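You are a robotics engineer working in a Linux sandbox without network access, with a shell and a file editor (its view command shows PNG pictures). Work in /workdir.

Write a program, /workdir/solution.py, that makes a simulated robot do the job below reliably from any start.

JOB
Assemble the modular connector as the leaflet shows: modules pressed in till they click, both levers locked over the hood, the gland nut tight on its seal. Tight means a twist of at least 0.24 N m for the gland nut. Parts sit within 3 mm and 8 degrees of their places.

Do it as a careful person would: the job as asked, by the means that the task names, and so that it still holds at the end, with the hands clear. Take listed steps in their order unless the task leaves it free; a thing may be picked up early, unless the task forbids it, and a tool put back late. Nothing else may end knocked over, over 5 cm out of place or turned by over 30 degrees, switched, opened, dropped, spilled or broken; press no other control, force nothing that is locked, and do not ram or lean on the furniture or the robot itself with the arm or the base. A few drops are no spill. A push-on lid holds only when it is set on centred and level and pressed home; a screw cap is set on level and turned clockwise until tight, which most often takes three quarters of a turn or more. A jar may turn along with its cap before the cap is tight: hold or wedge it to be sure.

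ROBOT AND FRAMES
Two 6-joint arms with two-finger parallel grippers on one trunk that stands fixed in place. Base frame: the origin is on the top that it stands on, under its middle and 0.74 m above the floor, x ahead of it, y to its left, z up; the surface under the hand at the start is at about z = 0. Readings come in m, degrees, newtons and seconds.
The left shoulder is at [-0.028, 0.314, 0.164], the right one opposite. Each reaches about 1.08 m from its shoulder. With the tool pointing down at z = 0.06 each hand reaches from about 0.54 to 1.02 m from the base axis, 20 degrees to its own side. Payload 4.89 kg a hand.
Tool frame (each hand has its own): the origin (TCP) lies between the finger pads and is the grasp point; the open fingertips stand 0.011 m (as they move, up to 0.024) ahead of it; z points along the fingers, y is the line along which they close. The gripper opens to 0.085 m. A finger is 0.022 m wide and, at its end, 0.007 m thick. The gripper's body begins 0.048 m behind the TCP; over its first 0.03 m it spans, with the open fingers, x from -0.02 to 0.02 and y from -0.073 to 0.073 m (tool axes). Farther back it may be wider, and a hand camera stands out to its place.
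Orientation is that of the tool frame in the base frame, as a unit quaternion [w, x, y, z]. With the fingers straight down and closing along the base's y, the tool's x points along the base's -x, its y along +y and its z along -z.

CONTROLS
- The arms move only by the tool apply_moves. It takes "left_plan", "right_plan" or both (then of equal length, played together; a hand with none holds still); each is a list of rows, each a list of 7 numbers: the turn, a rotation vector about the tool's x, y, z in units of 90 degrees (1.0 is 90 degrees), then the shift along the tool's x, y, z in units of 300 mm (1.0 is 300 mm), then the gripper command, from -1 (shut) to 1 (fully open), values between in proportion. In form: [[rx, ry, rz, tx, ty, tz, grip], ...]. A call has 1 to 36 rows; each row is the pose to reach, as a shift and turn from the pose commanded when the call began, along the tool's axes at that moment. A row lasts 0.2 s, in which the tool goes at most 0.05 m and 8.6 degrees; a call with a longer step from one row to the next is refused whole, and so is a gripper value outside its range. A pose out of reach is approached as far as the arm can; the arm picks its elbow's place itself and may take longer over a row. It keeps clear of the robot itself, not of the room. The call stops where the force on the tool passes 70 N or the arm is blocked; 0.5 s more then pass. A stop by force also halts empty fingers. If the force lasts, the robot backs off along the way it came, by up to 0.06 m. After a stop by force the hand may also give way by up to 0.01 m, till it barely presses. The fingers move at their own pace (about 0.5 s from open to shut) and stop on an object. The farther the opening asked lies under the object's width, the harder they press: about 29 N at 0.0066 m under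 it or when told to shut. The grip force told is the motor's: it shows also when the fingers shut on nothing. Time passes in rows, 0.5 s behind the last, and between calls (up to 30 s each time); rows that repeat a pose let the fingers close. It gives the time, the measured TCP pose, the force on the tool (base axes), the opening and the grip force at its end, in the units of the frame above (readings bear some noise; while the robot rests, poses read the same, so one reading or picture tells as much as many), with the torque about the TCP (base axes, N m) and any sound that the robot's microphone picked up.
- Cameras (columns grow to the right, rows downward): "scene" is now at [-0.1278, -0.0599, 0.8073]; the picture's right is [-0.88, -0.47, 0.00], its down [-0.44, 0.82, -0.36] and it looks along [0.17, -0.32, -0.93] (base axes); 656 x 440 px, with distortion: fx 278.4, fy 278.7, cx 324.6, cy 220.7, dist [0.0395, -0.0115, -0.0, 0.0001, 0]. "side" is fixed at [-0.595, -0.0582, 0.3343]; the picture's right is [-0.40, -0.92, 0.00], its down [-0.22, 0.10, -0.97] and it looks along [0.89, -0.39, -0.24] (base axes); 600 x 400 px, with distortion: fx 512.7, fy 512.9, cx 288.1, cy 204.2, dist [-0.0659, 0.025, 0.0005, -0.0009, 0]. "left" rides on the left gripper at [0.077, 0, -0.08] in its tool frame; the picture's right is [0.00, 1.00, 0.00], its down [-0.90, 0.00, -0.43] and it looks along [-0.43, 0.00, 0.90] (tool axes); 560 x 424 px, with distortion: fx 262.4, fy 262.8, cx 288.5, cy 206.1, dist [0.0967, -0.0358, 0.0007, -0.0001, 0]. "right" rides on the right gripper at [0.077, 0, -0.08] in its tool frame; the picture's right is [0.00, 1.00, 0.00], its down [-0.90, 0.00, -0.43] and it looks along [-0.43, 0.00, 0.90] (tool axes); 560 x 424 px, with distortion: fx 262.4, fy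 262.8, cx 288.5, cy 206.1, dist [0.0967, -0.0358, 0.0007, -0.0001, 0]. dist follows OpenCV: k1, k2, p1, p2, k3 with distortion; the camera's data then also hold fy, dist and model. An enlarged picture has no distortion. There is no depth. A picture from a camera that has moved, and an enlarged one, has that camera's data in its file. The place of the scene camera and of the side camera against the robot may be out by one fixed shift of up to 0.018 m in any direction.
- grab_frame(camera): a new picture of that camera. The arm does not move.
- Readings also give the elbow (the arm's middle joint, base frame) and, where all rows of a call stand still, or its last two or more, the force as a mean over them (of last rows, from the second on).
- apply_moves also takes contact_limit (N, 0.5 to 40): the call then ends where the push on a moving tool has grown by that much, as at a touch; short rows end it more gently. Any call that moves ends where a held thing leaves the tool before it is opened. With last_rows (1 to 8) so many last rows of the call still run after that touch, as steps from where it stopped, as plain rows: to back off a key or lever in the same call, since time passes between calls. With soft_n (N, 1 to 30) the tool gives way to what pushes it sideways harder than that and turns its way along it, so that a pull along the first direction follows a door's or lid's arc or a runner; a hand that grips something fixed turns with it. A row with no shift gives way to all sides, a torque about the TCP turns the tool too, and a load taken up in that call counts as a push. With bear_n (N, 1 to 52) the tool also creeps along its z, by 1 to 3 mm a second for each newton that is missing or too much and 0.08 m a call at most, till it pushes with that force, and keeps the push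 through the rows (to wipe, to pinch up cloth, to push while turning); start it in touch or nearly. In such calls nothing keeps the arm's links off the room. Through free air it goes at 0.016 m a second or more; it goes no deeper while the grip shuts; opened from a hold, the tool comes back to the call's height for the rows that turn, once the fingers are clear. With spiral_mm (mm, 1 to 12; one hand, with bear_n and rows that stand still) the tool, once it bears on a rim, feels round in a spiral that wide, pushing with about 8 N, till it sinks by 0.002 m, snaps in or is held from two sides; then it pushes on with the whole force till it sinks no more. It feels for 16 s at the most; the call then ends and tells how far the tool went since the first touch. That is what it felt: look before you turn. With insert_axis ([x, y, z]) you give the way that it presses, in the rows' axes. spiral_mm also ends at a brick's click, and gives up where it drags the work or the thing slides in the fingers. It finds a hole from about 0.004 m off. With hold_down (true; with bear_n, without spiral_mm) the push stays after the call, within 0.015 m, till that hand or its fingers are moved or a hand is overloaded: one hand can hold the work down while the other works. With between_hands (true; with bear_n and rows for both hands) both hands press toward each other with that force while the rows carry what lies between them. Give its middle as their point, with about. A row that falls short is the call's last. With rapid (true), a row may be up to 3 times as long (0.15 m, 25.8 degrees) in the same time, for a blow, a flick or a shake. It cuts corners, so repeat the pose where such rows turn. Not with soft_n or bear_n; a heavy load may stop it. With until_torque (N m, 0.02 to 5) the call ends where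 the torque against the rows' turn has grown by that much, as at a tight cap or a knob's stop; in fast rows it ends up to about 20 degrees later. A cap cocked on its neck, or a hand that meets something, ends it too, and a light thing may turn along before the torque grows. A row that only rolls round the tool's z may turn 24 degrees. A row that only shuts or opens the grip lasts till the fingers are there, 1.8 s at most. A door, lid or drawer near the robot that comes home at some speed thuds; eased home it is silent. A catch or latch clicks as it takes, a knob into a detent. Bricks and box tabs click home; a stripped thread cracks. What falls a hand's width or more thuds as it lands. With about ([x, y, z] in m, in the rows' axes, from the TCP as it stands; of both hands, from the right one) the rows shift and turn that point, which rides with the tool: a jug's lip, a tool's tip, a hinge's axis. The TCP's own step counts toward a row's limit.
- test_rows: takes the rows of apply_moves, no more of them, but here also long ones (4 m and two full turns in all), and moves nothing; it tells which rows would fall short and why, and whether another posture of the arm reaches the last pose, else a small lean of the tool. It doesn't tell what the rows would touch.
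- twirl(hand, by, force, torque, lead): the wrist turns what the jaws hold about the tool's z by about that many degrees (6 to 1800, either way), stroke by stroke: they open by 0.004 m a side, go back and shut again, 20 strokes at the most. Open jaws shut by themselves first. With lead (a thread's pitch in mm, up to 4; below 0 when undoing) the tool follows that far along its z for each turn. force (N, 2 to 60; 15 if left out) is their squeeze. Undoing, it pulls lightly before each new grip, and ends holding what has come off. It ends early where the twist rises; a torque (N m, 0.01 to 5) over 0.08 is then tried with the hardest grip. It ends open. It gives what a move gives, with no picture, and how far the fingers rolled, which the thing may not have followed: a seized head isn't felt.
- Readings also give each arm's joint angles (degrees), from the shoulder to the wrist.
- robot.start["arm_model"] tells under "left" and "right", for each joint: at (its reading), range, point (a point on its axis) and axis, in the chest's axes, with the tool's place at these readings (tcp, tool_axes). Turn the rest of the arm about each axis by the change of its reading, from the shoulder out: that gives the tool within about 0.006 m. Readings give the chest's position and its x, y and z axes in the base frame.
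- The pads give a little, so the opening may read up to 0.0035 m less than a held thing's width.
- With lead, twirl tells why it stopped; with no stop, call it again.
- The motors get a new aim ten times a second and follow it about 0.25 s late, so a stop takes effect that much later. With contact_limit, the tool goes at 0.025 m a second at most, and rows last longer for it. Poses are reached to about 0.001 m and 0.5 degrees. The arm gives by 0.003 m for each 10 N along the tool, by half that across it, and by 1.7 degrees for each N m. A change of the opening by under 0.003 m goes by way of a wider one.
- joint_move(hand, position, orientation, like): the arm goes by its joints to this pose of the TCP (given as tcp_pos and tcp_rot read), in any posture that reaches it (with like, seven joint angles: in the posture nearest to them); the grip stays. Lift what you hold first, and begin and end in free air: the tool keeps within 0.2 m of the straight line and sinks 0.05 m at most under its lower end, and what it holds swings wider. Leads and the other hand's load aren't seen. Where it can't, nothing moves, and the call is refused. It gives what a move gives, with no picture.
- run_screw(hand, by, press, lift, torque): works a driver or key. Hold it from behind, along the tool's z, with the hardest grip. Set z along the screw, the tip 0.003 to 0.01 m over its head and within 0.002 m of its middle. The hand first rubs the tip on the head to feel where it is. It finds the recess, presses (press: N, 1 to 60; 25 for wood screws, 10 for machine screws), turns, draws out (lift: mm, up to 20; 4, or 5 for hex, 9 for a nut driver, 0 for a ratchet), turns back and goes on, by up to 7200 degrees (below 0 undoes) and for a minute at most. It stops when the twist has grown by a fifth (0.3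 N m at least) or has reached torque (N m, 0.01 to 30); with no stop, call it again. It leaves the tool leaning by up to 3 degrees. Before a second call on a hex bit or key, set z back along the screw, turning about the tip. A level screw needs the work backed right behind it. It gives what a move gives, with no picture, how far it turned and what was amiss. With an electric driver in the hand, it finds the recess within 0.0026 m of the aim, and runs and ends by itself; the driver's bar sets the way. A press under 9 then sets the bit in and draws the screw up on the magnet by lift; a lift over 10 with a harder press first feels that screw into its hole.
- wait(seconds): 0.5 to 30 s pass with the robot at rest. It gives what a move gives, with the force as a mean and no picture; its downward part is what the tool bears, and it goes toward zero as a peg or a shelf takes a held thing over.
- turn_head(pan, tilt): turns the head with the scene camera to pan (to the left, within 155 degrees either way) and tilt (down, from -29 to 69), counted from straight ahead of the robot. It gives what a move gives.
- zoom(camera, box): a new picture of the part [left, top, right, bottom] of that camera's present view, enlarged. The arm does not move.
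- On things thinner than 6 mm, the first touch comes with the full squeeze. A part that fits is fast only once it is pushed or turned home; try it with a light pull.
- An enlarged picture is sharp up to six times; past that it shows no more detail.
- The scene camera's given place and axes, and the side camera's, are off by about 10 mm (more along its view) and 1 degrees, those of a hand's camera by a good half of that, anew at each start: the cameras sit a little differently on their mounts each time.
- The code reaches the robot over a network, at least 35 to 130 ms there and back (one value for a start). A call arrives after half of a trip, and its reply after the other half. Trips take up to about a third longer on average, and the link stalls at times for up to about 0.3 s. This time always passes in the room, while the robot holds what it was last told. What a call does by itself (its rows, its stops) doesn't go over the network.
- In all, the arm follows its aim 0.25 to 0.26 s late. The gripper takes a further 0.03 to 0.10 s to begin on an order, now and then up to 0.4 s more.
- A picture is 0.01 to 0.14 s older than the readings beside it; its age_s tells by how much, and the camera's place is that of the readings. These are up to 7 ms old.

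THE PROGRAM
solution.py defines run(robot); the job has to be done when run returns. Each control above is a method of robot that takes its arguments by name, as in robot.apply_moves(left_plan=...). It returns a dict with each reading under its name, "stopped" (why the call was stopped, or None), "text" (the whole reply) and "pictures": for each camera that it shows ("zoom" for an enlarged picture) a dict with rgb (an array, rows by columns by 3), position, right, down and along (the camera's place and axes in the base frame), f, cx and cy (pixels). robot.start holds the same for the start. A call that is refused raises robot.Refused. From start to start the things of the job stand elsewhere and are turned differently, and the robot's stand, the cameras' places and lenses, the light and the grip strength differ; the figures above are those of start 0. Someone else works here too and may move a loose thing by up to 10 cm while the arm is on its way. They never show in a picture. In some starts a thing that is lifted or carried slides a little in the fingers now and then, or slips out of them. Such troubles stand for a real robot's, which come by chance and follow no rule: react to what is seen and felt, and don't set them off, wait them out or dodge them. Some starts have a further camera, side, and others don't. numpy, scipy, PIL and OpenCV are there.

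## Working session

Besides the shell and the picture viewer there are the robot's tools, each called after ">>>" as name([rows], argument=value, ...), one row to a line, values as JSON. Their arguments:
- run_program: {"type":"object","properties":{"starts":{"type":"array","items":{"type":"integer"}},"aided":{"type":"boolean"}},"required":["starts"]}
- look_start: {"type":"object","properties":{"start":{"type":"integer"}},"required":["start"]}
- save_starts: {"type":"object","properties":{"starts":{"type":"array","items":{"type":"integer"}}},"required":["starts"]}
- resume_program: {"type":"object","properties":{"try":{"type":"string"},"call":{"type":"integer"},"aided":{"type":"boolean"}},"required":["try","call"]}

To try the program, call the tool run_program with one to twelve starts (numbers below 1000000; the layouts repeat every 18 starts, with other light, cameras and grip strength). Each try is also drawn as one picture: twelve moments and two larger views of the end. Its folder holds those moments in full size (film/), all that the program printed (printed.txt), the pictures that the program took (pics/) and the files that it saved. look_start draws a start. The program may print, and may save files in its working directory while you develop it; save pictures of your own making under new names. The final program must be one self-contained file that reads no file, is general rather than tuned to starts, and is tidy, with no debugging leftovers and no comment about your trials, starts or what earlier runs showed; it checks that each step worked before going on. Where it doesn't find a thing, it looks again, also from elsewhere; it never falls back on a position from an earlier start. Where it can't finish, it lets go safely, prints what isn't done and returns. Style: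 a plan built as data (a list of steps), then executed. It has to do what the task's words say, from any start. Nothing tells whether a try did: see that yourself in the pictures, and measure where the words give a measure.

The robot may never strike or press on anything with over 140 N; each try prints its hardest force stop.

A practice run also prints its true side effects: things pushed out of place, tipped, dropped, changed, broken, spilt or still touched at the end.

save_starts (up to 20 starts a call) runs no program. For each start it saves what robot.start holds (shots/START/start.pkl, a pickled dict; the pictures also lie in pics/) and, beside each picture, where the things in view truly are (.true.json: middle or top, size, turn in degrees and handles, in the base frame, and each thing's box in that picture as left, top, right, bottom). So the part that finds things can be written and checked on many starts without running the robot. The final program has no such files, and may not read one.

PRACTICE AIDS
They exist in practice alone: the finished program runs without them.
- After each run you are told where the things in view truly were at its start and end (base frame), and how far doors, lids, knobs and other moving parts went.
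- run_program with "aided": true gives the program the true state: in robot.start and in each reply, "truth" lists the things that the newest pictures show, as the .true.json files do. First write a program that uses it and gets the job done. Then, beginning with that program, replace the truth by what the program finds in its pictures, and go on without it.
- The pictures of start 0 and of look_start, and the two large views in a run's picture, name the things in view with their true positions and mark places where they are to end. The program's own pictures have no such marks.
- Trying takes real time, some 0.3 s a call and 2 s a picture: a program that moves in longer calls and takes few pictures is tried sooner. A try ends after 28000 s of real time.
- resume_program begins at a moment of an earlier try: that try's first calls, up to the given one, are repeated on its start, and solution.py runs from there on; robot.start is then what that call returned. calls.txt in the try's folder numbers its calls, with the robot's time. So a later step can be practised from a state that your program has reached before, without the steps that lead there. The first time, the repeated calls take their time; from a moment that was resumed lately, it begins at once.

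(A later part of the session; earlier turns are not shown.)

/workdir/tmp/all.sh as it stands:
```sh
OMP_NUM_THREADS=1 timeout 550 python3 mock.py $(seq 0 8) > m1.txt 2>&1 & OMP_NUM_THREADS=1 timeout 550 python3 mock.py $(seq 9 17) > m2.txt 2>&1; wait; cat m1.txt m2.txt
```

```bash
cd /workdir; diff -ru tmp/src_039 src; cat src/*.py > solution.py; python3 -m py_compile solution.py; python3 -m pyflakes solution.py 2>&1 | head; awk 'length>120' solution.py | head; cp solution.py tmp/clean_050.py; cd tmp; timeout 500 bash all.sh | cut -c1-90
```

```text
diff -ru tmp/src_039/00_head.py src/00_head.py
--- tmp/src_039/00_head.py	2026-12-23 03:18:02.588859514 +0000
+++ src/00_head.py	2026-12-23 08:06:44.675681447 +0000
@@ -19,6 +19,10 @@
     """A step did not work out; it may be tried again."""
 
 
+class NotFound(Setback):
+    """The whole bench has been searched in vain."""
+
+
 # ---------------------------------------------------------------- poses
 
 def shift(x=0.0, y=0.0, z=0.0):
diff -ru tmp/src_039/55_finding.py src/55_finding.py
--- tmp/src_039/55_finding.py	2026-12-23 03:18:02.589077654 +0000
+++ src/55_finding.py	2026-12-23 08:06:44.676007137 +0000
@@ -170,7 +170,7 @@
         if not (view := look_elsewhere(cell, places, odds)):
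             break
         find_table(cell, view)
-    raise Setback("not found: " + ", ".join(thing.name for thing in cell.missing))
+    raise NotFound("not found: " + ", ".join(thing.name for thing in cell.missing))
 
 
 def measure(cell, views, part):
diff -ru tmp/src_039/60_handling.py src/60_handling.py
--- tmp/src_039/60_handling.py	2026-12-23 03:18:02.588965204 +0000
+++ src/60_handling.py	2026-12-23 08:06:44.674919287 +0000
@@ -232,8 +232,51 @@
     return sorted(parts, key=lambda part: norm(part.centre - place))
 
 
+def slides_for(cell, part):
+    """Free slides along the table that give a part more room; first those after which it can be taken."""
+    slides = np.vstack([ring(40, 0), ring(80, 0)])
+    swept = carry(part.pose, part.shape.edges.points) + np.multiply.outer(np.linspace(0, 1, 10), slides)[:, :, None]
+    room = clearance(cell.solids([part]) + cell.feet, swept)
+    air = clearance(cell.things["leaflet"].solids() + cell.feet + MAST, swept[[0, -1]] + 0.07 * Z, 0.1)
+    gains = air[1] - air[0] + 0.5 * (room[-1] - room[0])
+    free = (room.min(0) > room[0].clip(None, 0.004) - 0.002) & (cell.table.distance(part.centre + slides) < -0.07)
+    return sorted((slides[k] for k in np.argsort(-gains) if free[k] and gains[k] > 0.005),
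+                  key=lambda slide: not any(leaning_takes(cell, part, shift(*slide) @ part.pose)))
+
+
+def pushes_for(cell, part):
+    """The ways to push a part into the open: an arm, the pose of its shut fingers behind the part, and the slide."""
+    yaws, leans, spins = (grid.ravel() for grid in np.mgrid[0:360:20, 0:61:20, 0:360:90])
+    tips = turn(Z, yaws) @ turn(Y, leans) @ turn(Z, spins) @ DOWN @ shift(z=-fingertip(0))
+    tips = shift(z=0.003 + abs(tips[:, 2, :2]) @ [0.011, 0.0075]) @ tips
+    for off_centre, slide in itertools.product((0, 0.35, -0.35), slides_for(cell, part)):
+        ahead = unit(slide)
+        middle = part.centre * (X + Y) + off_centre * part.shape.radius * np.cross(Z, ahead)
+        behind = middle - np.outer(np.arange(0.1, 0, -0.002), ahead)
+        tools = shift(*behind[np.argmax(clearance(part.solids(), behind[:, None] + 0.008 * Z) < 0.016)]) @ tips
+        for arm in cell.arms:
+            room = arm.room_for(tools, 0)
+            for share in (1, 0.5) if room.max() > 0 else ():
+                room = np.minimum(room, arm.room_for(shift(*share * slide) @ tools, 0, [part]))
+            order = np.argsort(crowding(room) + (leans / 60) ** 2 + arm.effort(tools))
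+            yield from ((arm, tool, slide) for tool in tools[order[room[order] > 0][:2]] if approachable(arm, tool))
+
+
+def shove(cell, part, arm, tool, slide):
+    """Push a part along the table with the tips of shut fingers, and see where it has gone."""
+    way = way_in(tool)
+    arm.opening = 0
+    arm.travel(way[0])
+    arm.glide(way[1])
+    if arm.glide(way[3], way[4], contact_limit=6):
+        raise arm.held_up(f"the fingers met something beside the {part.name}")
+    arm.glide(shift(*slide) @ tool, contact_limit=10)
+    arm.glide(*shift(*(arm.pose - tool)[:2, 3] - 0.1 * slide[:2]) @ way[[4, 3, 0]])
+    survey(cell)
+
+
 def move(cell, part):
-    """Put a part in a better place, or else take away a loose neighbour that is in the way of the fingers."""
+    """Put a part in a better place; or else take away a loose neighbour that is in the way, or push the part clear."""
     for thing in loose_parts_near(cell, part.centre, part.shape.radius + 0.035):
         if thing is not part:
             locate(cell, thing)
@@ -241,7 +284,9 @@
             pick(cell, thing, take)
             set_down(cell, thing, take)
             return
-    raise Setback(f"there is no way to move the {part.name}")
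+    if not (push := next(pushes_for(cell, part), None)):
+        raise Setback(f"there is no way to move the {part.name}")
+    shove(cell, part, *push)
 
 
 def bring_in_reach(cell, part):
diff -ru tmp/src_039/90_run.py src/90_run.py
--- tmp/src_039/90_run.py	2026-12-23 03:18:02.589006404 +0000
+++ src/90_run.py	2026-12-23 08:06:44.676347278 +0000
@@ -64,22 +64,24 @@
 ]
 RECOVERY = [withdraw, empty_hands, survey, make_room]
 SAFE_STOP = [withdraw, empty_hands, stand_clear]
-ATTEMPTS = 14
+ATTEMPTS, VAIN_SEARCHES = 14, 3     # so many of either, and a step is given up
 
 
 def carry_out(cell, step):
     """Do one step, with a fresh look at everything after each setback. Returns whether it was achieved."""
     outcome, action, argument = step
-    for attempt in range(ATTEMPTS):
+    troubles = []
+    while len(troubles) < ATTEMPTS and troubles.count(NotFound) < VAIN_SEARCHES:
         try:
-            for remedy in RECOVERY if attempt else ():
+            for remedy in RECOVERY if troubles else ():
                 remedy(cell)
-            if not (attempt and action in RECOVERY):
+            if not (troubles and action in RECOVERY):
                 action(cell, argument)
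             print("done:", outcome)
             return True
         except Exception as trouble:     # a setback, a refused call or anything unforeseen
             print("setback:", trouble)
+            troubles.append(type(trouble))
     return False
 
 
python3.13: No module named pyflakes
0 [] cpu 8 sim 536 calls 192 r:orange@10 r:green@10 r:seal@10 l:grey@0 l:orange@0 l:green@
1 [] cpu 6 sim 482 calls 176 l:grey@30 r:blue@40 r:grey@0 r:orange@0 r:green@0 r:blue@0 r:
2 [] cpu 3 sim 443 calls 166 l:nut@20 r:grey@0 r:orange@0 r:green@0 r:blue@0 r:hood@0 r:se
3 [] cpu 6 sim 543 calls 203 l:grey@0 l:orange@0 l:hood@0 r:grey@0 r:orange@0 r:green@0 r:
4 [] cpu 7 sim 622 calls 213 l:orange@0 l:green@10 l:hood@0 l:seal@30 r:grey@0 r:orange@0 
5 [] cpu 8 sim 551 calls 199 l:grey@0 l:orange@30 l:blue@0 l:nut@30 r:grey@0 r:orange@0 r:
6 [] cpu 19 sim 533 calls 182 r:blue@20 l:grey@0 l:orange@0 r:green@0 l:blue@0 r:hood@0 l:
7 [] cpu 8 sim 614 calls 217 r:grey@0 r:orange@0 r:hood@10 r:seal@0 l:grey@0 l:orange@0 l:
8 [] cpu 9 sim 465 calls 173 l:hood@10 l:grey@0 l:orange@0 l:green@0 l:blue@0 l:hood@0 r:s
9 [] cpu 28 sim 739 calls 239 r:orange@10 l:green@20 r:green@50 r:blue@10 r:hood@10 r:nut@
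10 [] cpu 8 sim 575 calls 216 l:grey@10 l:orange@0 l:green@0 l:seal@0 r:grey@0 r:orange@0 
11 [] cpu 10 sim 568 calls 202 l:grey@0 l:orange@30 l:green@40 l:blue@20 r:grey@0 r:orange
12 [] cpu 12 sim 499 calls 175 l:orange@30 r:grey@0 l:orange@0 l:green@0 l:blue@0 r:hood@0
13 [] cpu 13 sim 639 calls 216 l:orange@30 l:green@0 l:blue@0 l:seal@0 l:nut@0 r:grey@0 r:
14 [] cpu 5 sim 527 calls 191 l:grey@20 l:orange@10 l:nut@10 r:grey@0 r:orange@0 r:green@0
15 [] cpu 19 sim 492 calls 181 l:green@0 l:blue@30 r:grey@0 r:orange@0 r:green@0 r:blue@0 
16 [] cpu 5 sim 526 calls 185 l:grey@20 l:seal@30 r:grey@0 r:orange@0 r:green@0 r:blue@0 r
17 [] cpu 12 sim 481 calls 168 l:grey@0 l:orange@0 l:green@0 l:blue@0 r:hood@0 r:seal@0 l:
```

>>> run_program(starts=[600,601,602,603,604,605,606,607,608,609])

```text
start 600: the program ran to its end; ended at 706 s after 285 calls; force stops 0; side effects: none; picture: runs/050_start600/film.png
truly, at the start (base frame, m): connector housing middle [0.16, 0.05, 0.024], turned 90.0 degrees; connector hood middle [0.086, 0.212, 0.037], turned -15.0 degrees; gland seal middle [0.074, 0.081, 0.011], turned -174.0 degrees; grey power module middle [0.268, 0.131, 0.021], turned 130.0 degrees; orange signal module middle [0.085, -0.266, 0.021], turned 105.0 degrees; green data module middle [-0.025, -0.157, 0.021], turned 144.0 degrees; blue air module middle [0.065, -0.061, 0.021], turned -139.0 degrees; gland nut middle [0.222, 0.222, 0.011], turned -132.0 degrees
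truly, at the end (base frame, m): connector housing middle [0.16, 0.05, 0.024], turned 90.0 degrees; connector hood middle [0.16, 0.05, 0.077], turned 89.0 degrees; gland seal middle [0.16, 0.049, 0.111], turned 40.0 degrees; grey power module middle [0.16, 0.023, 0.045], turned -90.0 degrees; orange signal module middle [0.16, 0.041, 0.045], turned 90.0 degrees; green data module middle [0.16, 0.059, 0.045], turned 89.0 degrees; blue air module middle [0.16, 0.077, 0.045], turned 91.0 degrees; gland nut middle [0.16, 0.05, 0.114], turned -59.0 degrees
truly, parts that move: right locking lever turns from 0 (shut) to 50 (open) degrees: 50 at the start, -0 to 50 on the way, 0 at the end; left locking lever turns from 0 (shut) to 50 (open) degrees: 50 at the start, -0 to 50 on the way, 0 at the end
done: all things found
done: room to work on the housing
done: grey module upright and within reach
done: orange module upright and within reach
done: green module upright and within reach
done: blue module upright and within reach
done: hood upright and within reach
done: seal upright and within reach
done: nut upright and within reach
done: grey module clicked into its slot
done: orange module clicked into its slot
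done: green module clicked into its slot
done: blue module clicked into its slot
done: hood on the housing
done: first lever locked
done: second lever locked
done: seal in the gland
done: gland nut tight
done: hands clear

start 601: the program ran to its end; ended at 1000 s after 373 calls; force stops 0; side effects: none; picture: runs/050_start601/film.png
truly, at the start (base frame, m): connector housing middle [0.2, -0.313, 0.024], turned -34.0 degrees; connector hood middle [0.22, -0.542, 0.037], turned 132.0 degrees; gland seal middle [0.214, -0.147, 0.011], turned -131.0 degrees; grey power module middle [-0.155, -0.239, 0.021], turned 106.0 degrees; orange signal module middle [0.231, -0.188, 0.021], turned 93.0 degrees; green data module middle [0.15, -0.111, 0.021], turned -35.0 degrees; blue air module middle [0.045, -0.263, 0.021], turned 17.0 degrees; gland nut middle [0.357, -0.357, 0.011], turned 33.0 degrees; leaflet middle [0.428, -0.17, 0.133], turned -42.0 degrees; right locking lever middle [0.249, -0.346, 0.026], turned to 50.0 degrees (shut 0.0, open 50.0); left locking lever middle [0.15, -0.279, 0.026], turned to 50.0 degrees (shut 0.0, open 50.0)
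truly, at the end (base frame, m): connector housing middle [0.2, -0.313, 0.024], turned -34.0 degrees; connector hood middle [0.199, -0.313, 0.077], turned 145.0 degrees; gland seal middle [0.199, -0.312, 0.111], turned 135.0 degrees; grey power module middle [0.177, -0.298, 0.045], turned 145.0 degrees; orange signal module middle [0.192, -0.308, 0.045], turned 146.0 degrees; green data module middle [0.207, -0.318, 0.045], turned 146.0 degrees; gland nut middle [0.199, -0.313, 0.114], turned 0.0 degrees
truly, parts that move: right locking lever turns from 0 (shut) to 50 (open) degrees: 50 at the start, -0 to 50 on the way, 0 at the end; left locking lever turns from 0 (shut) to 50 (open) degrees: 50 at the start, -0 to 50 on the way, 0 at the end
done: all things found
done: room to work on the housing
done: grey module upright and within reach
done: orange module upright and within reach
done: green module upright and within reach
done: blue module upright and within reach
done: hood upright and within reach
done: seal upright and within reach
done: nut upright and within reach
done: grey module clicked into its slot
done: orange module clicked into its slot
done: green module clicked into its slot
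done: blue module clicked into its slot
done: hood on the housing
done: first lever locked
done: second lever locked
setback: the seal slipped out of the fingers
done: seal in the gland
done: gland nut tight
done: hands clear

start 602: the program ran to its end; ended at 563 s after 254 calls; force stops 0; side effects: none; picture: runs/050_start602/film.png
truly, at the start (base frame, m): connector housing middle [0.183, 0.045, 0.024], turned 99.0 degrees; connector hood middle [0.034, 0.1, 0.037], turned -18.0 degrees; gland seal middle [0.105, 0.183, 0.011], turned 37.0 degrees; grey power module middle [0.353, -0.053, 0.021], turned -133.0 degrees; orange signal module middle [0.366, -0.164, 0.021], turned 56.0 degrees; green data module middle [0.252, -0.287, 0.021], turned 89.0 degrees; blue air module middle [0.336, 0.003, 0.021], turned 167.0 degrees; gland nut middle [0.38, 0.243, 0.011], turned -173.0 degrees
truly, at the end (base frame, m): connector housing middle [0.183, 0.045, 0.024], turned 99.0 degrees; connector hood middle [0.183, 0.045, 0.077], turned -82.0 degrees; gland seal middle [0.183, 0.045, 0.111], turned -8.0 degrees; grey power module middle [0.187, 0.018, 0.045], turned 99.0 degrees; orange signal module middle [0.184, 0.036, 0.045], turned 99.0 degrees; green data module middle [0.182, 0.054, 0.045], turned 99.0 degrees; blue air module middle [0.179, 0.072, 0.045], turned 99.0 degrees; gland nut middle [0.183, 0.045, 0.114], turned -108.0 degrees
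truly, parts that move: right locking lever turns from 0 (shut) to 50 (open) degrees: 50 at the start, -0 to 50 on the way, 0 at the end; left locking lever turns from 0 (shut) to 50 (open) degrees: 50 at the start, -0 to 50 on the way, 0 at the end
done: all things found
done: room to work on the housing
done: grey module upright and within reach
done: orange module upright and within reach
done: green module upright and within reach
done: blue module upright and within reach
done: hood upright and within reach
done: seal upright and within reach
done: nut upright and within reach
done: grey module clicked into its slot
done: orange module clicked into its slot
done: green module clicked into its slot
done: blue module clicked into its slot
done: hood on the housing
done: first lever locked
done: second lever locked
done: seal in the gland
done: gland nut tight
done: hands clear

start 603: the program ran to its end; ended at 1111 s after 386 calls; force stops 0; side effects: none; picture: runs/050_start603/film.png
truly, at the start (base frame, m): connector housing middle [0.231, -0.313, 0.024], turned -36.0 degrees; connector hood middle [0.389, -0.468, 0.037], turned 25.0 degrees; gland seal middle [0.301, -0.428, 0.011], turned -150.0 degrees; grey power module middle [-0.045, -0.281, 0.021], turned 36.0 degrees; orange signal module middle [0.114, -0.111, 0.021], turned 1.0 degrees; green data module middle [-0.053, -0.355, 0.007], turned -51.0 degrees; blue air module middle [0.116, 0.007, 0.021], turned -31.0 degrees; gland nut middle [0.157, -0.523, 0.011], turned -15.0 degrees; leaflet middle [0.355, -0.117, 0.133], turned -43.0 degrees
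truly, at the end (base frame, m): connector housing middle [0.231, -0.313, 0.024], turned -36.0 degrees; connector hood middle [0.23, -0.313, 0.077], turned -36.0 degrees; gland seal middle [0.23, -0.313, 0.111], turned -161.0 degrees; grey power module middle [0.209, -0.297, 0.045], turned 145.0 degrees; orange signal module middle [0.223, -0.308, 0.045], turned -36.0 degrees; green data module middle [0.238, -0.318, 0.045], turned 144.0 degrees; blue air module middle [0.252, -0.329, 0.045], turned -36.0 degrees; gland nut middle [0.23, -0.313, 0.114], turned -94.0 degrees
truly, parts that move: right locking lever turns from 0 (shut) to 50 (open) degrees: 50 at the start, -0 to 50 on the way, 0 at the end; left locking lever turns from 0 (shut) to 50 (open) degrees: 50 at the start, -0 to 50 on the way, 0 at the end
done: all things found
done: room to work on the housing
done: grey module upright and within reach
done: orange module upright and within reach
done: green module upright and within reach
done: blue module upright and within reach
setback: the right arm was held up: the fingers did not close squarely on the hood
done: hood upright and within reach
done: seal upright and within reach
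done: nut upright and within reach
done: grey module clicked into its slot
done: orange module clicked into its slot
done: green module clicked into its slot
done: blue module clicked into its slot
done: hood on the housing
done: first lever locked
done: second lever locked
done: seal in the gland
done: gland nut tight
done: hands clear

start 604: the program ran to its end; ended at 1009 s after 384 calls; force stops 0; side effects: none; picture: runs/050_start604/film.png
truly, at the start (base frame, m): connector housing middle [0.199, 0.314, 0.024], turned -129.0 degrees; connector hood middle [0.228, 0.168, 0.037], turned -150.0 degrees; gland seal middle [0.202, 0.022, 0.011], turned -53.0 degrees; grey power module middle [0.26, 0.475, 0.021], turned -147.0 degrees; orange signal module middle [0.471, 0.468, 0.021], turned 12.0 degrees; green data module middle [0.565, 0.464, 0.021], turned 118.0 degrees; blue air module middle [0.388, 0.232, 0.021], turned 13.0 degrees; gland nut middle [-0.035, 0.249, 0.011], turned 173.0 degrees; leaflet middle [0.4, 0.03, 0.133], turned -136.0 degrees; module board middle [0.346, 0.46, 0.009], turned -135.0 degrees; right locking lever middle [0.162, 0.268, 0.026], turned to 50.0 degrees (shut 0.0, open 50.0)
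truly, at the end (base frame, m): connector housing middle [0.199, 0.314, 0.024], turned -129.0 degrees; connector hood middle [0.199, 0.314, 0.077], turned 50.0 degrees; gland seal middle [0.199, 0.315, 0.111], turned -149.0 degrees; grey power module middle [0.216, 0.335, 0.045], turned 51.0 degrees; orange signal module middle [0.205, 0.321, 0.045], turned 50.0 degrees; green data module middle [0.193, 0.307, 0.045], turned 51.0 degrees; blue air module middle [0.182, 0.293, 0.045], turned 51.0 degrees; gland nut middle [0.199, 0.314, 0.114], turned 112.0 degrees
truly, parts that move: right locking lever turns from 0 (shut) to 50 (open) degrees: 50 at the start, -0 to 50 on the way, 0 at the end; left locking lever turns from 0 (shut) to 50 (open) degrees: 50 at the start, 0 to 50 on the way, 0 at the end
done: all things found
done: room to work on the housing
done: grey module upright and within reach
done: orange module upright and within reach
done: green module upright and within reach
done: blue module upright and within reach
done: hood upright and within reach
setback: the left arm was held up: the fingers did not close squarely on the seal
done: seal upright and within reach
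done: nut upright and within reach
done: grey module clicked into its slot
done: orange module clicked into its slot
done: green module clicked into its slot
done: blue module clicked into its slot
done: hood on the housing
done: first lever locked
done: second lever locked
done: seal in the gland
done: gland nut tight
done: hands clear

start 605: the program ran to its end; ended at 1014 s after 364 calls; force stops 0; side effects: none; picture: runs/050_start605/film.png
truly, at the start (base frame, m): connector housing middle [0.205, 0.29, 0.024], turned -135.0 degrees; connector hood middle [0.123, 0.089, 0.037], turned -134.0 degrees; gland seal middle [0.354, 0.309, 0.011], turned 5.0 degrees; grey power module middle [0.345, 0.61, 0.021], turned -92.0 degrees; orange signal module middle [0.437, 0.421, 0.007], turned -47.0 degrees; green data module middle [0.069, 0.297, 0.007], turned -115.0 degrees; blue air module middle [0.231, 0.446, 0.021], turned 3.0 degrees; gland nut middle [0.247, 0.196, 0.011], turned 136.0 degrees; leaflet middle [0.414, 0.044, 0.133], turned -143.0 degrees; left locking lever middle [0.247, 0.332, 0.026], turned to 50.0 degrees (shut 0.0, open 50.0); right locking lever middle [0.163, 0.248, 0.026], turned to 50.0 degrees (shut 0.0, open 50.0)
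truly, at the end (base frame, m): connector housing middle [0.188, 0.264, 0.024], turned -136.0 degrees; connector hood middle [0.188, 0.264, 0.077], turned -136.0 degrees; gland seal middle [0.188, 0.264, 0.111], turned 13.0 degrees; grey power module middle [0.208, 0.283, 0.045], turned 44.0 degrees; orange signal module middle [0.195, 0.271, 0.045], turned 44.0 degrees; green data module middle [0.182, 0.258, 0.045], turned 44.0 degrees; blue air module middle [0.169, 0.246, 0.045], turned 45.0 degrees; gland nut middle [0.188, 0.264, 0.114], turned -45.0 degrees
truly, parts that move: left locking lever turns from 0 (shut) to 50 (open) degrees: 50 at the start, -0 to 50 on the way, 0 at the end; right locking lever turns from 0 (shut) to 50 (open) degrees: 50 at the start, -0 to 50 on the way, 0 at the end
done: all things found
done: room to work on the housing
done: grey module upright and within reach
done: orange module upright and within reach
done: green module upright and within reach
done: blue module upright and within reach
done: hood upright and within reach
done: seal upright and within reach
done: nut upright and within reach
setback: the housing is not where it should be
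done: grey module clicked into its slot
done: orange module clicked into its slot
done: green module clicked into its slot
done: blue module clicked into its slot
done: hood on the housing
done: first lever locked
done: second lever locked
done: seal in the gland
done: gland nut tight
done: hands clear

start 606: the program ran to its end; ended at 660 s after 268 calls; force stops 0; side effects: none; picture: runs/050_start606/film.png
truly, at the start (base frame, m): connector housing middle [0.159, 0.055, 0.024], turned 93.0 degrees; connector hood middle [0.024, 0.23, 0.037], turned -82.0 degrees; gland seal middle [0.283, 0.169, 0.011], turned -109.0 degrees; grey power module middle [0.07, -0.092, 0.021], turned 45.0 degrees; orange signal module middle [0.267, -0.165, 0.007], turned -166.0 degrees; green data module middle [0.366, -0.025, 0.021], turned -33.0 degrees; blue air module middle [0.179, -0.131, 0.029], turned 116.0 degrees; gland nut middle [0.27, -0.009, 0.011], turned 17.0 degrees
truly, at the end (base frame, m): connector housing middle [0.159, 0.055, 0.024], turned 93.0 degrees; connector hood middle [0.159, 0.055, 0.077], turned 92.0 degrees; gland seal middle [0.159, 0.055, 0.111], turned 76.0 degrees; grey power module middle [0.16, 0.028, 0.045], turned -87.0 degrees; orange signal module middle [0.159, 0.046, 0.045], turned 93.0 degrees; green data module middle [0.158, 0.064, 0.045], turned 93.0 degrees; blue air module middle [0.158, 0.082, 0.045], turned -87.0 degrees; gland nut middle [0.159, 0.055, 0.114], turned 4.0 degrees
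truly, parts that move: right locking lever turns from 0 (shut) to 50 (open) degrees: 50 at the start, -0 to 50 on the way, 0 at the end; left locking lever turns from 0 (shut) to 50 (open) degrees: 50 at the start, -0 to 50 on the way, 0 at the end
done: all things found
done: room to work on the housing
done: grey module upright and within reach
done: orange module upright and within reach
done: green module upright and within reach
done: blue module upright and within reach
done: hood upright and within reach
done: seal upright and within reach
done: nut upright and within reach
done: grey module clicked into its slot
done: orange module clicked into its slot
done: green module clicked into its slot
done: blue module clicked into its slot
done: hood on the housing
done: first lever locked
done: second lever locked
done: seal in the gland
done: gland nut tight
done: hands clear

start 607: the program ran to its end; ended at 917 s after 339 calls; force stops 0; side effects: none; picture: runs/050_start607/film.png
truly, at the start (base frame, m): connector housing middle [0.215, 0.271, 0.024], turned -147.0 degrees; connector hood middle [-0.001, 0.264, 0.037], turned -40.0 degrees; gland seal middle [0.185, 0.087, 0.011], turned 125.0 degrees; grey power module middle [0.36, 0.312, 0.021], turned 33.0 degrees; orange signal module middle [0.441, 0.422, 0.007], turned 69.0 degrees; green data module middle [0.316, 0.496, 0.021], turned -88.0 degrees; blue air module middle [0.346, 0.589, 0.021], turned 27.0 degrees; gland nut middle [0.082, 0.116, 0.011], turned -108.0 degrees; leaflet middle [0.389, 0.069, 0.133], turned -135.0 degrees; module board middle [0.38, 0.453, 0.009], turned -135.0 degrees; left locking lever middle [0.265, 0.304, 0.026], turned to 50.0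 degrees (shut 0.0, open 50.0); right locking lever middle [0.166, 0.238, 0.026], turned to 50.0 degrees (shut 0.0, open 50.0)
truly, at the end (base frame, m): connector housing middle [0.215, 0.271, 0.024], turned -147.0 degrees; connector hood middle [0.215, 0.271, 0.077], turned -147.0 degrees; gland seal middle [0.215, 0.271, 0.111], turned -52.0 degrees; grey power module middle [0.238, 0.286, 0.045], turned 33.0 degrees; orange signal module middle [0.223, 0.276, 0.045], turned 33.0 degrees; green data module middle [0.208, 0.266, 0.045], turned -147.0 degrees; blue air module middle [0.193, 0.256, 0.045], turned 33.0 degrees; gland nut middle [0.215, 0.271, 0.114], turned 4.0 degrees
truly, parts that move: left locking lever turns from 0 (shut) to 50 (open) degrees: 50 at the start, -0 to 50 on the way, 0 at the end; right locking lever turns from 0 (shut) to 50 (open) degrees: 50 at the start, -0 to 50 on the way, 0 at the end
done: all things found
done: room to work on the housing
done: grey module upright and within reach
done: orange module upright and within reach
done: green module upright and within reach
done: blue module upright and within reach
done: hood upright and within reach
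done: seal upright and within reach
done: nut upright and within reach
done: grey module clicked into its slot
done: orange module clicked into its slot
done: green module clicked into its slot
done: blue module clicked into its slot
done: hood on the housing
done: first lever locked
done: second lever locked
done: seal in the gland
done: gland nut tight
done: hands clear

start 608: the program ran to its end; ended at 726 s after 310 calls; force stops 0; side effects: none; picture: runs/050_start608/film.png
truly, at the start (base frame, m): connector housing middle [0.195, 0.192, 0.024], turned -90.0 degrees; connector hood middle [0.163, -0.12, 0.037], turned 122.0 degrees; gland seal middle [0.078, 0.155, 0.011], turned -123.0 degrees; grey power module middle [0.229, 0.426, 0.021], turned 145.0 degrees; orange signal module middle [0.274, 0.515, 0.021], turned 108.0 degrees; green data module middle [0.291, 0.209, 0.021], turned -13.0 degrees; blue air module middle [0.092, 0.272, 0.021], turned -6.0 degrees; gland nut middle [0.01, 0.093, 0.011], turned 28.0 degrees; leaflet middle [0.468, 0.321, 0.133], turned -77.0 degrees; module board middle [0.17, 0.42, 0.009], turned -90.0 degrees; left locking lever middle [0.195, 0.252, 0.026], turned to 50.0 degrees (shut 0.0, open 50.0); right locking lever middle [0.195, 0.133, 0.026], turned to 50.0 degrees (shut 0.0, open 50.0)
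truly, at the end (base frame, m): connector housing middle [0.194, 0.191, 0.024], turned -90.0 degrees; connector hood middle [0.194, 0.191, 0.077], turned -90.0 degrees; gland seal middle [0.194, 0.191, 0.111], turned -131.0 degrees; grey power module middle [0.194, 0.218, 0.045], turned 91.0 degrees; orange signal module middle [0.194, 0.2, 0.045], turned -90.0 degrees; green data module middle [0.195, 0.182, 0.045], turned 90.0 degrees; blue air module middle [0.195, 0.164, 0.045], turned -90.0 degrees; gland nut middle [0.194, 0.191, 0.114], turned 64.0 degrees
truly, parts that move: left locking lever turns from 0 (shut) to 50 (open) degrees: 50 at the start, 0 to 50 on the way, 0 at the end; right locking lever turns from 0 (shut) to 50 (open) degrees: 50 at the start, -0 to 50 on the way, 0 at the end
done: all things found
done: room to work on the housing
done: grey module upright and within reach
done: orange module upright and within reach
done: green module upright and within reach
done: blue module upright and within reach
done: hood upright and within reach
done: seal upright and within reach
setback: the nut slipped out of the fingers
done: nut upright and within reach
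done: grey module clicked into its slot
done: orange module clicked into its slot
done: green module clicked into its slot
done: blue module clicked into its slot
done: hood on the housing
done: first lever locked
done: second lever locked
done: seal in the gland
done: gland nut tight
done: hands clear

start 609: the program ran to its end; ended at 695 s after 287 calls; force stops 0; side effects: none; picture: runs/050_start609/film.png
truly, at the start (base frame, m): connector housing middle [0.114, 0.188, 0.024], turned 94.0 degrees; connector hood middle [0.249, 0.31, 0.037], turned -7.0 degrees; gland seal middle [0.237, 0.219, 0.011], turned 78.0 degrees; grey power module middle [0.253, 0.145, 0.021], turned -83.0 degrees; orange signal module middle [0.19, -0.154, 0.021], turned -179.0 degrees; green data module middle [-0.014, 0.117, 0.021], turned 122.0 degrees; blue air module middle [0.283, 0.086, 0.007], turned -11.0 degrees; gland nut middle [-0.057, 0.214, 0.011], turned 55.0 degrees; module board middle [0.258, -0.025, 0.009], turned 85.0 degrees
truly, at the end (base frame, m): connector housing middle [0.114, 0.189, 0.024], turned 94.0 degrees; connector hood middle [0.114, 0.189, 0.077], turned -86.0 degrees; gland seal middle [0.114, 0.188, 0.111], turned -108.0 degrees; grey power module middle [0.116, 0.162, 0.045], turned -86.0 degrees; orange signal module middle [0.115, 0.18, 0.045], turned 94.0 degrees; green data module middle [0.114, 0.198, 0.045], turned 94.0 degrees; blue air module middle [0.112, 0.215, 0.045], turned 94.0 degrees; gland nut middle [0.114, 0.189, 0.114], turned 67.0 degrees
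truly, parts that move: right locking lever turns from 0 (shut) to 50 (open) degrees: 50 at the start, -0 to 50 on the way, 0 at the end; left locking lever turns from 0 (shut) to 50 (open) degrees: 50 at the start, -0 to 50 on the way, 0 at the end
done: all things found
done: room to work on the housing
done: grey module upright and within reach
done: orange module upright and within reach
setback: the green module slipped out of the fingers
done: green module upright and within reach
done: blue module upright and within reach
done: hood upright and within reach
done: seal upright and within reach
done: nut upright and within reach
done: grey module clicked into its slot
done: orange module clicked into its slot
done: green module clicked into its slot
done: blue module clicked into its slot
done: hood on the housing
done: first lever locked
done: second lever locked
done: seal in the gland
done: gland nut tight
done: hands clear
```

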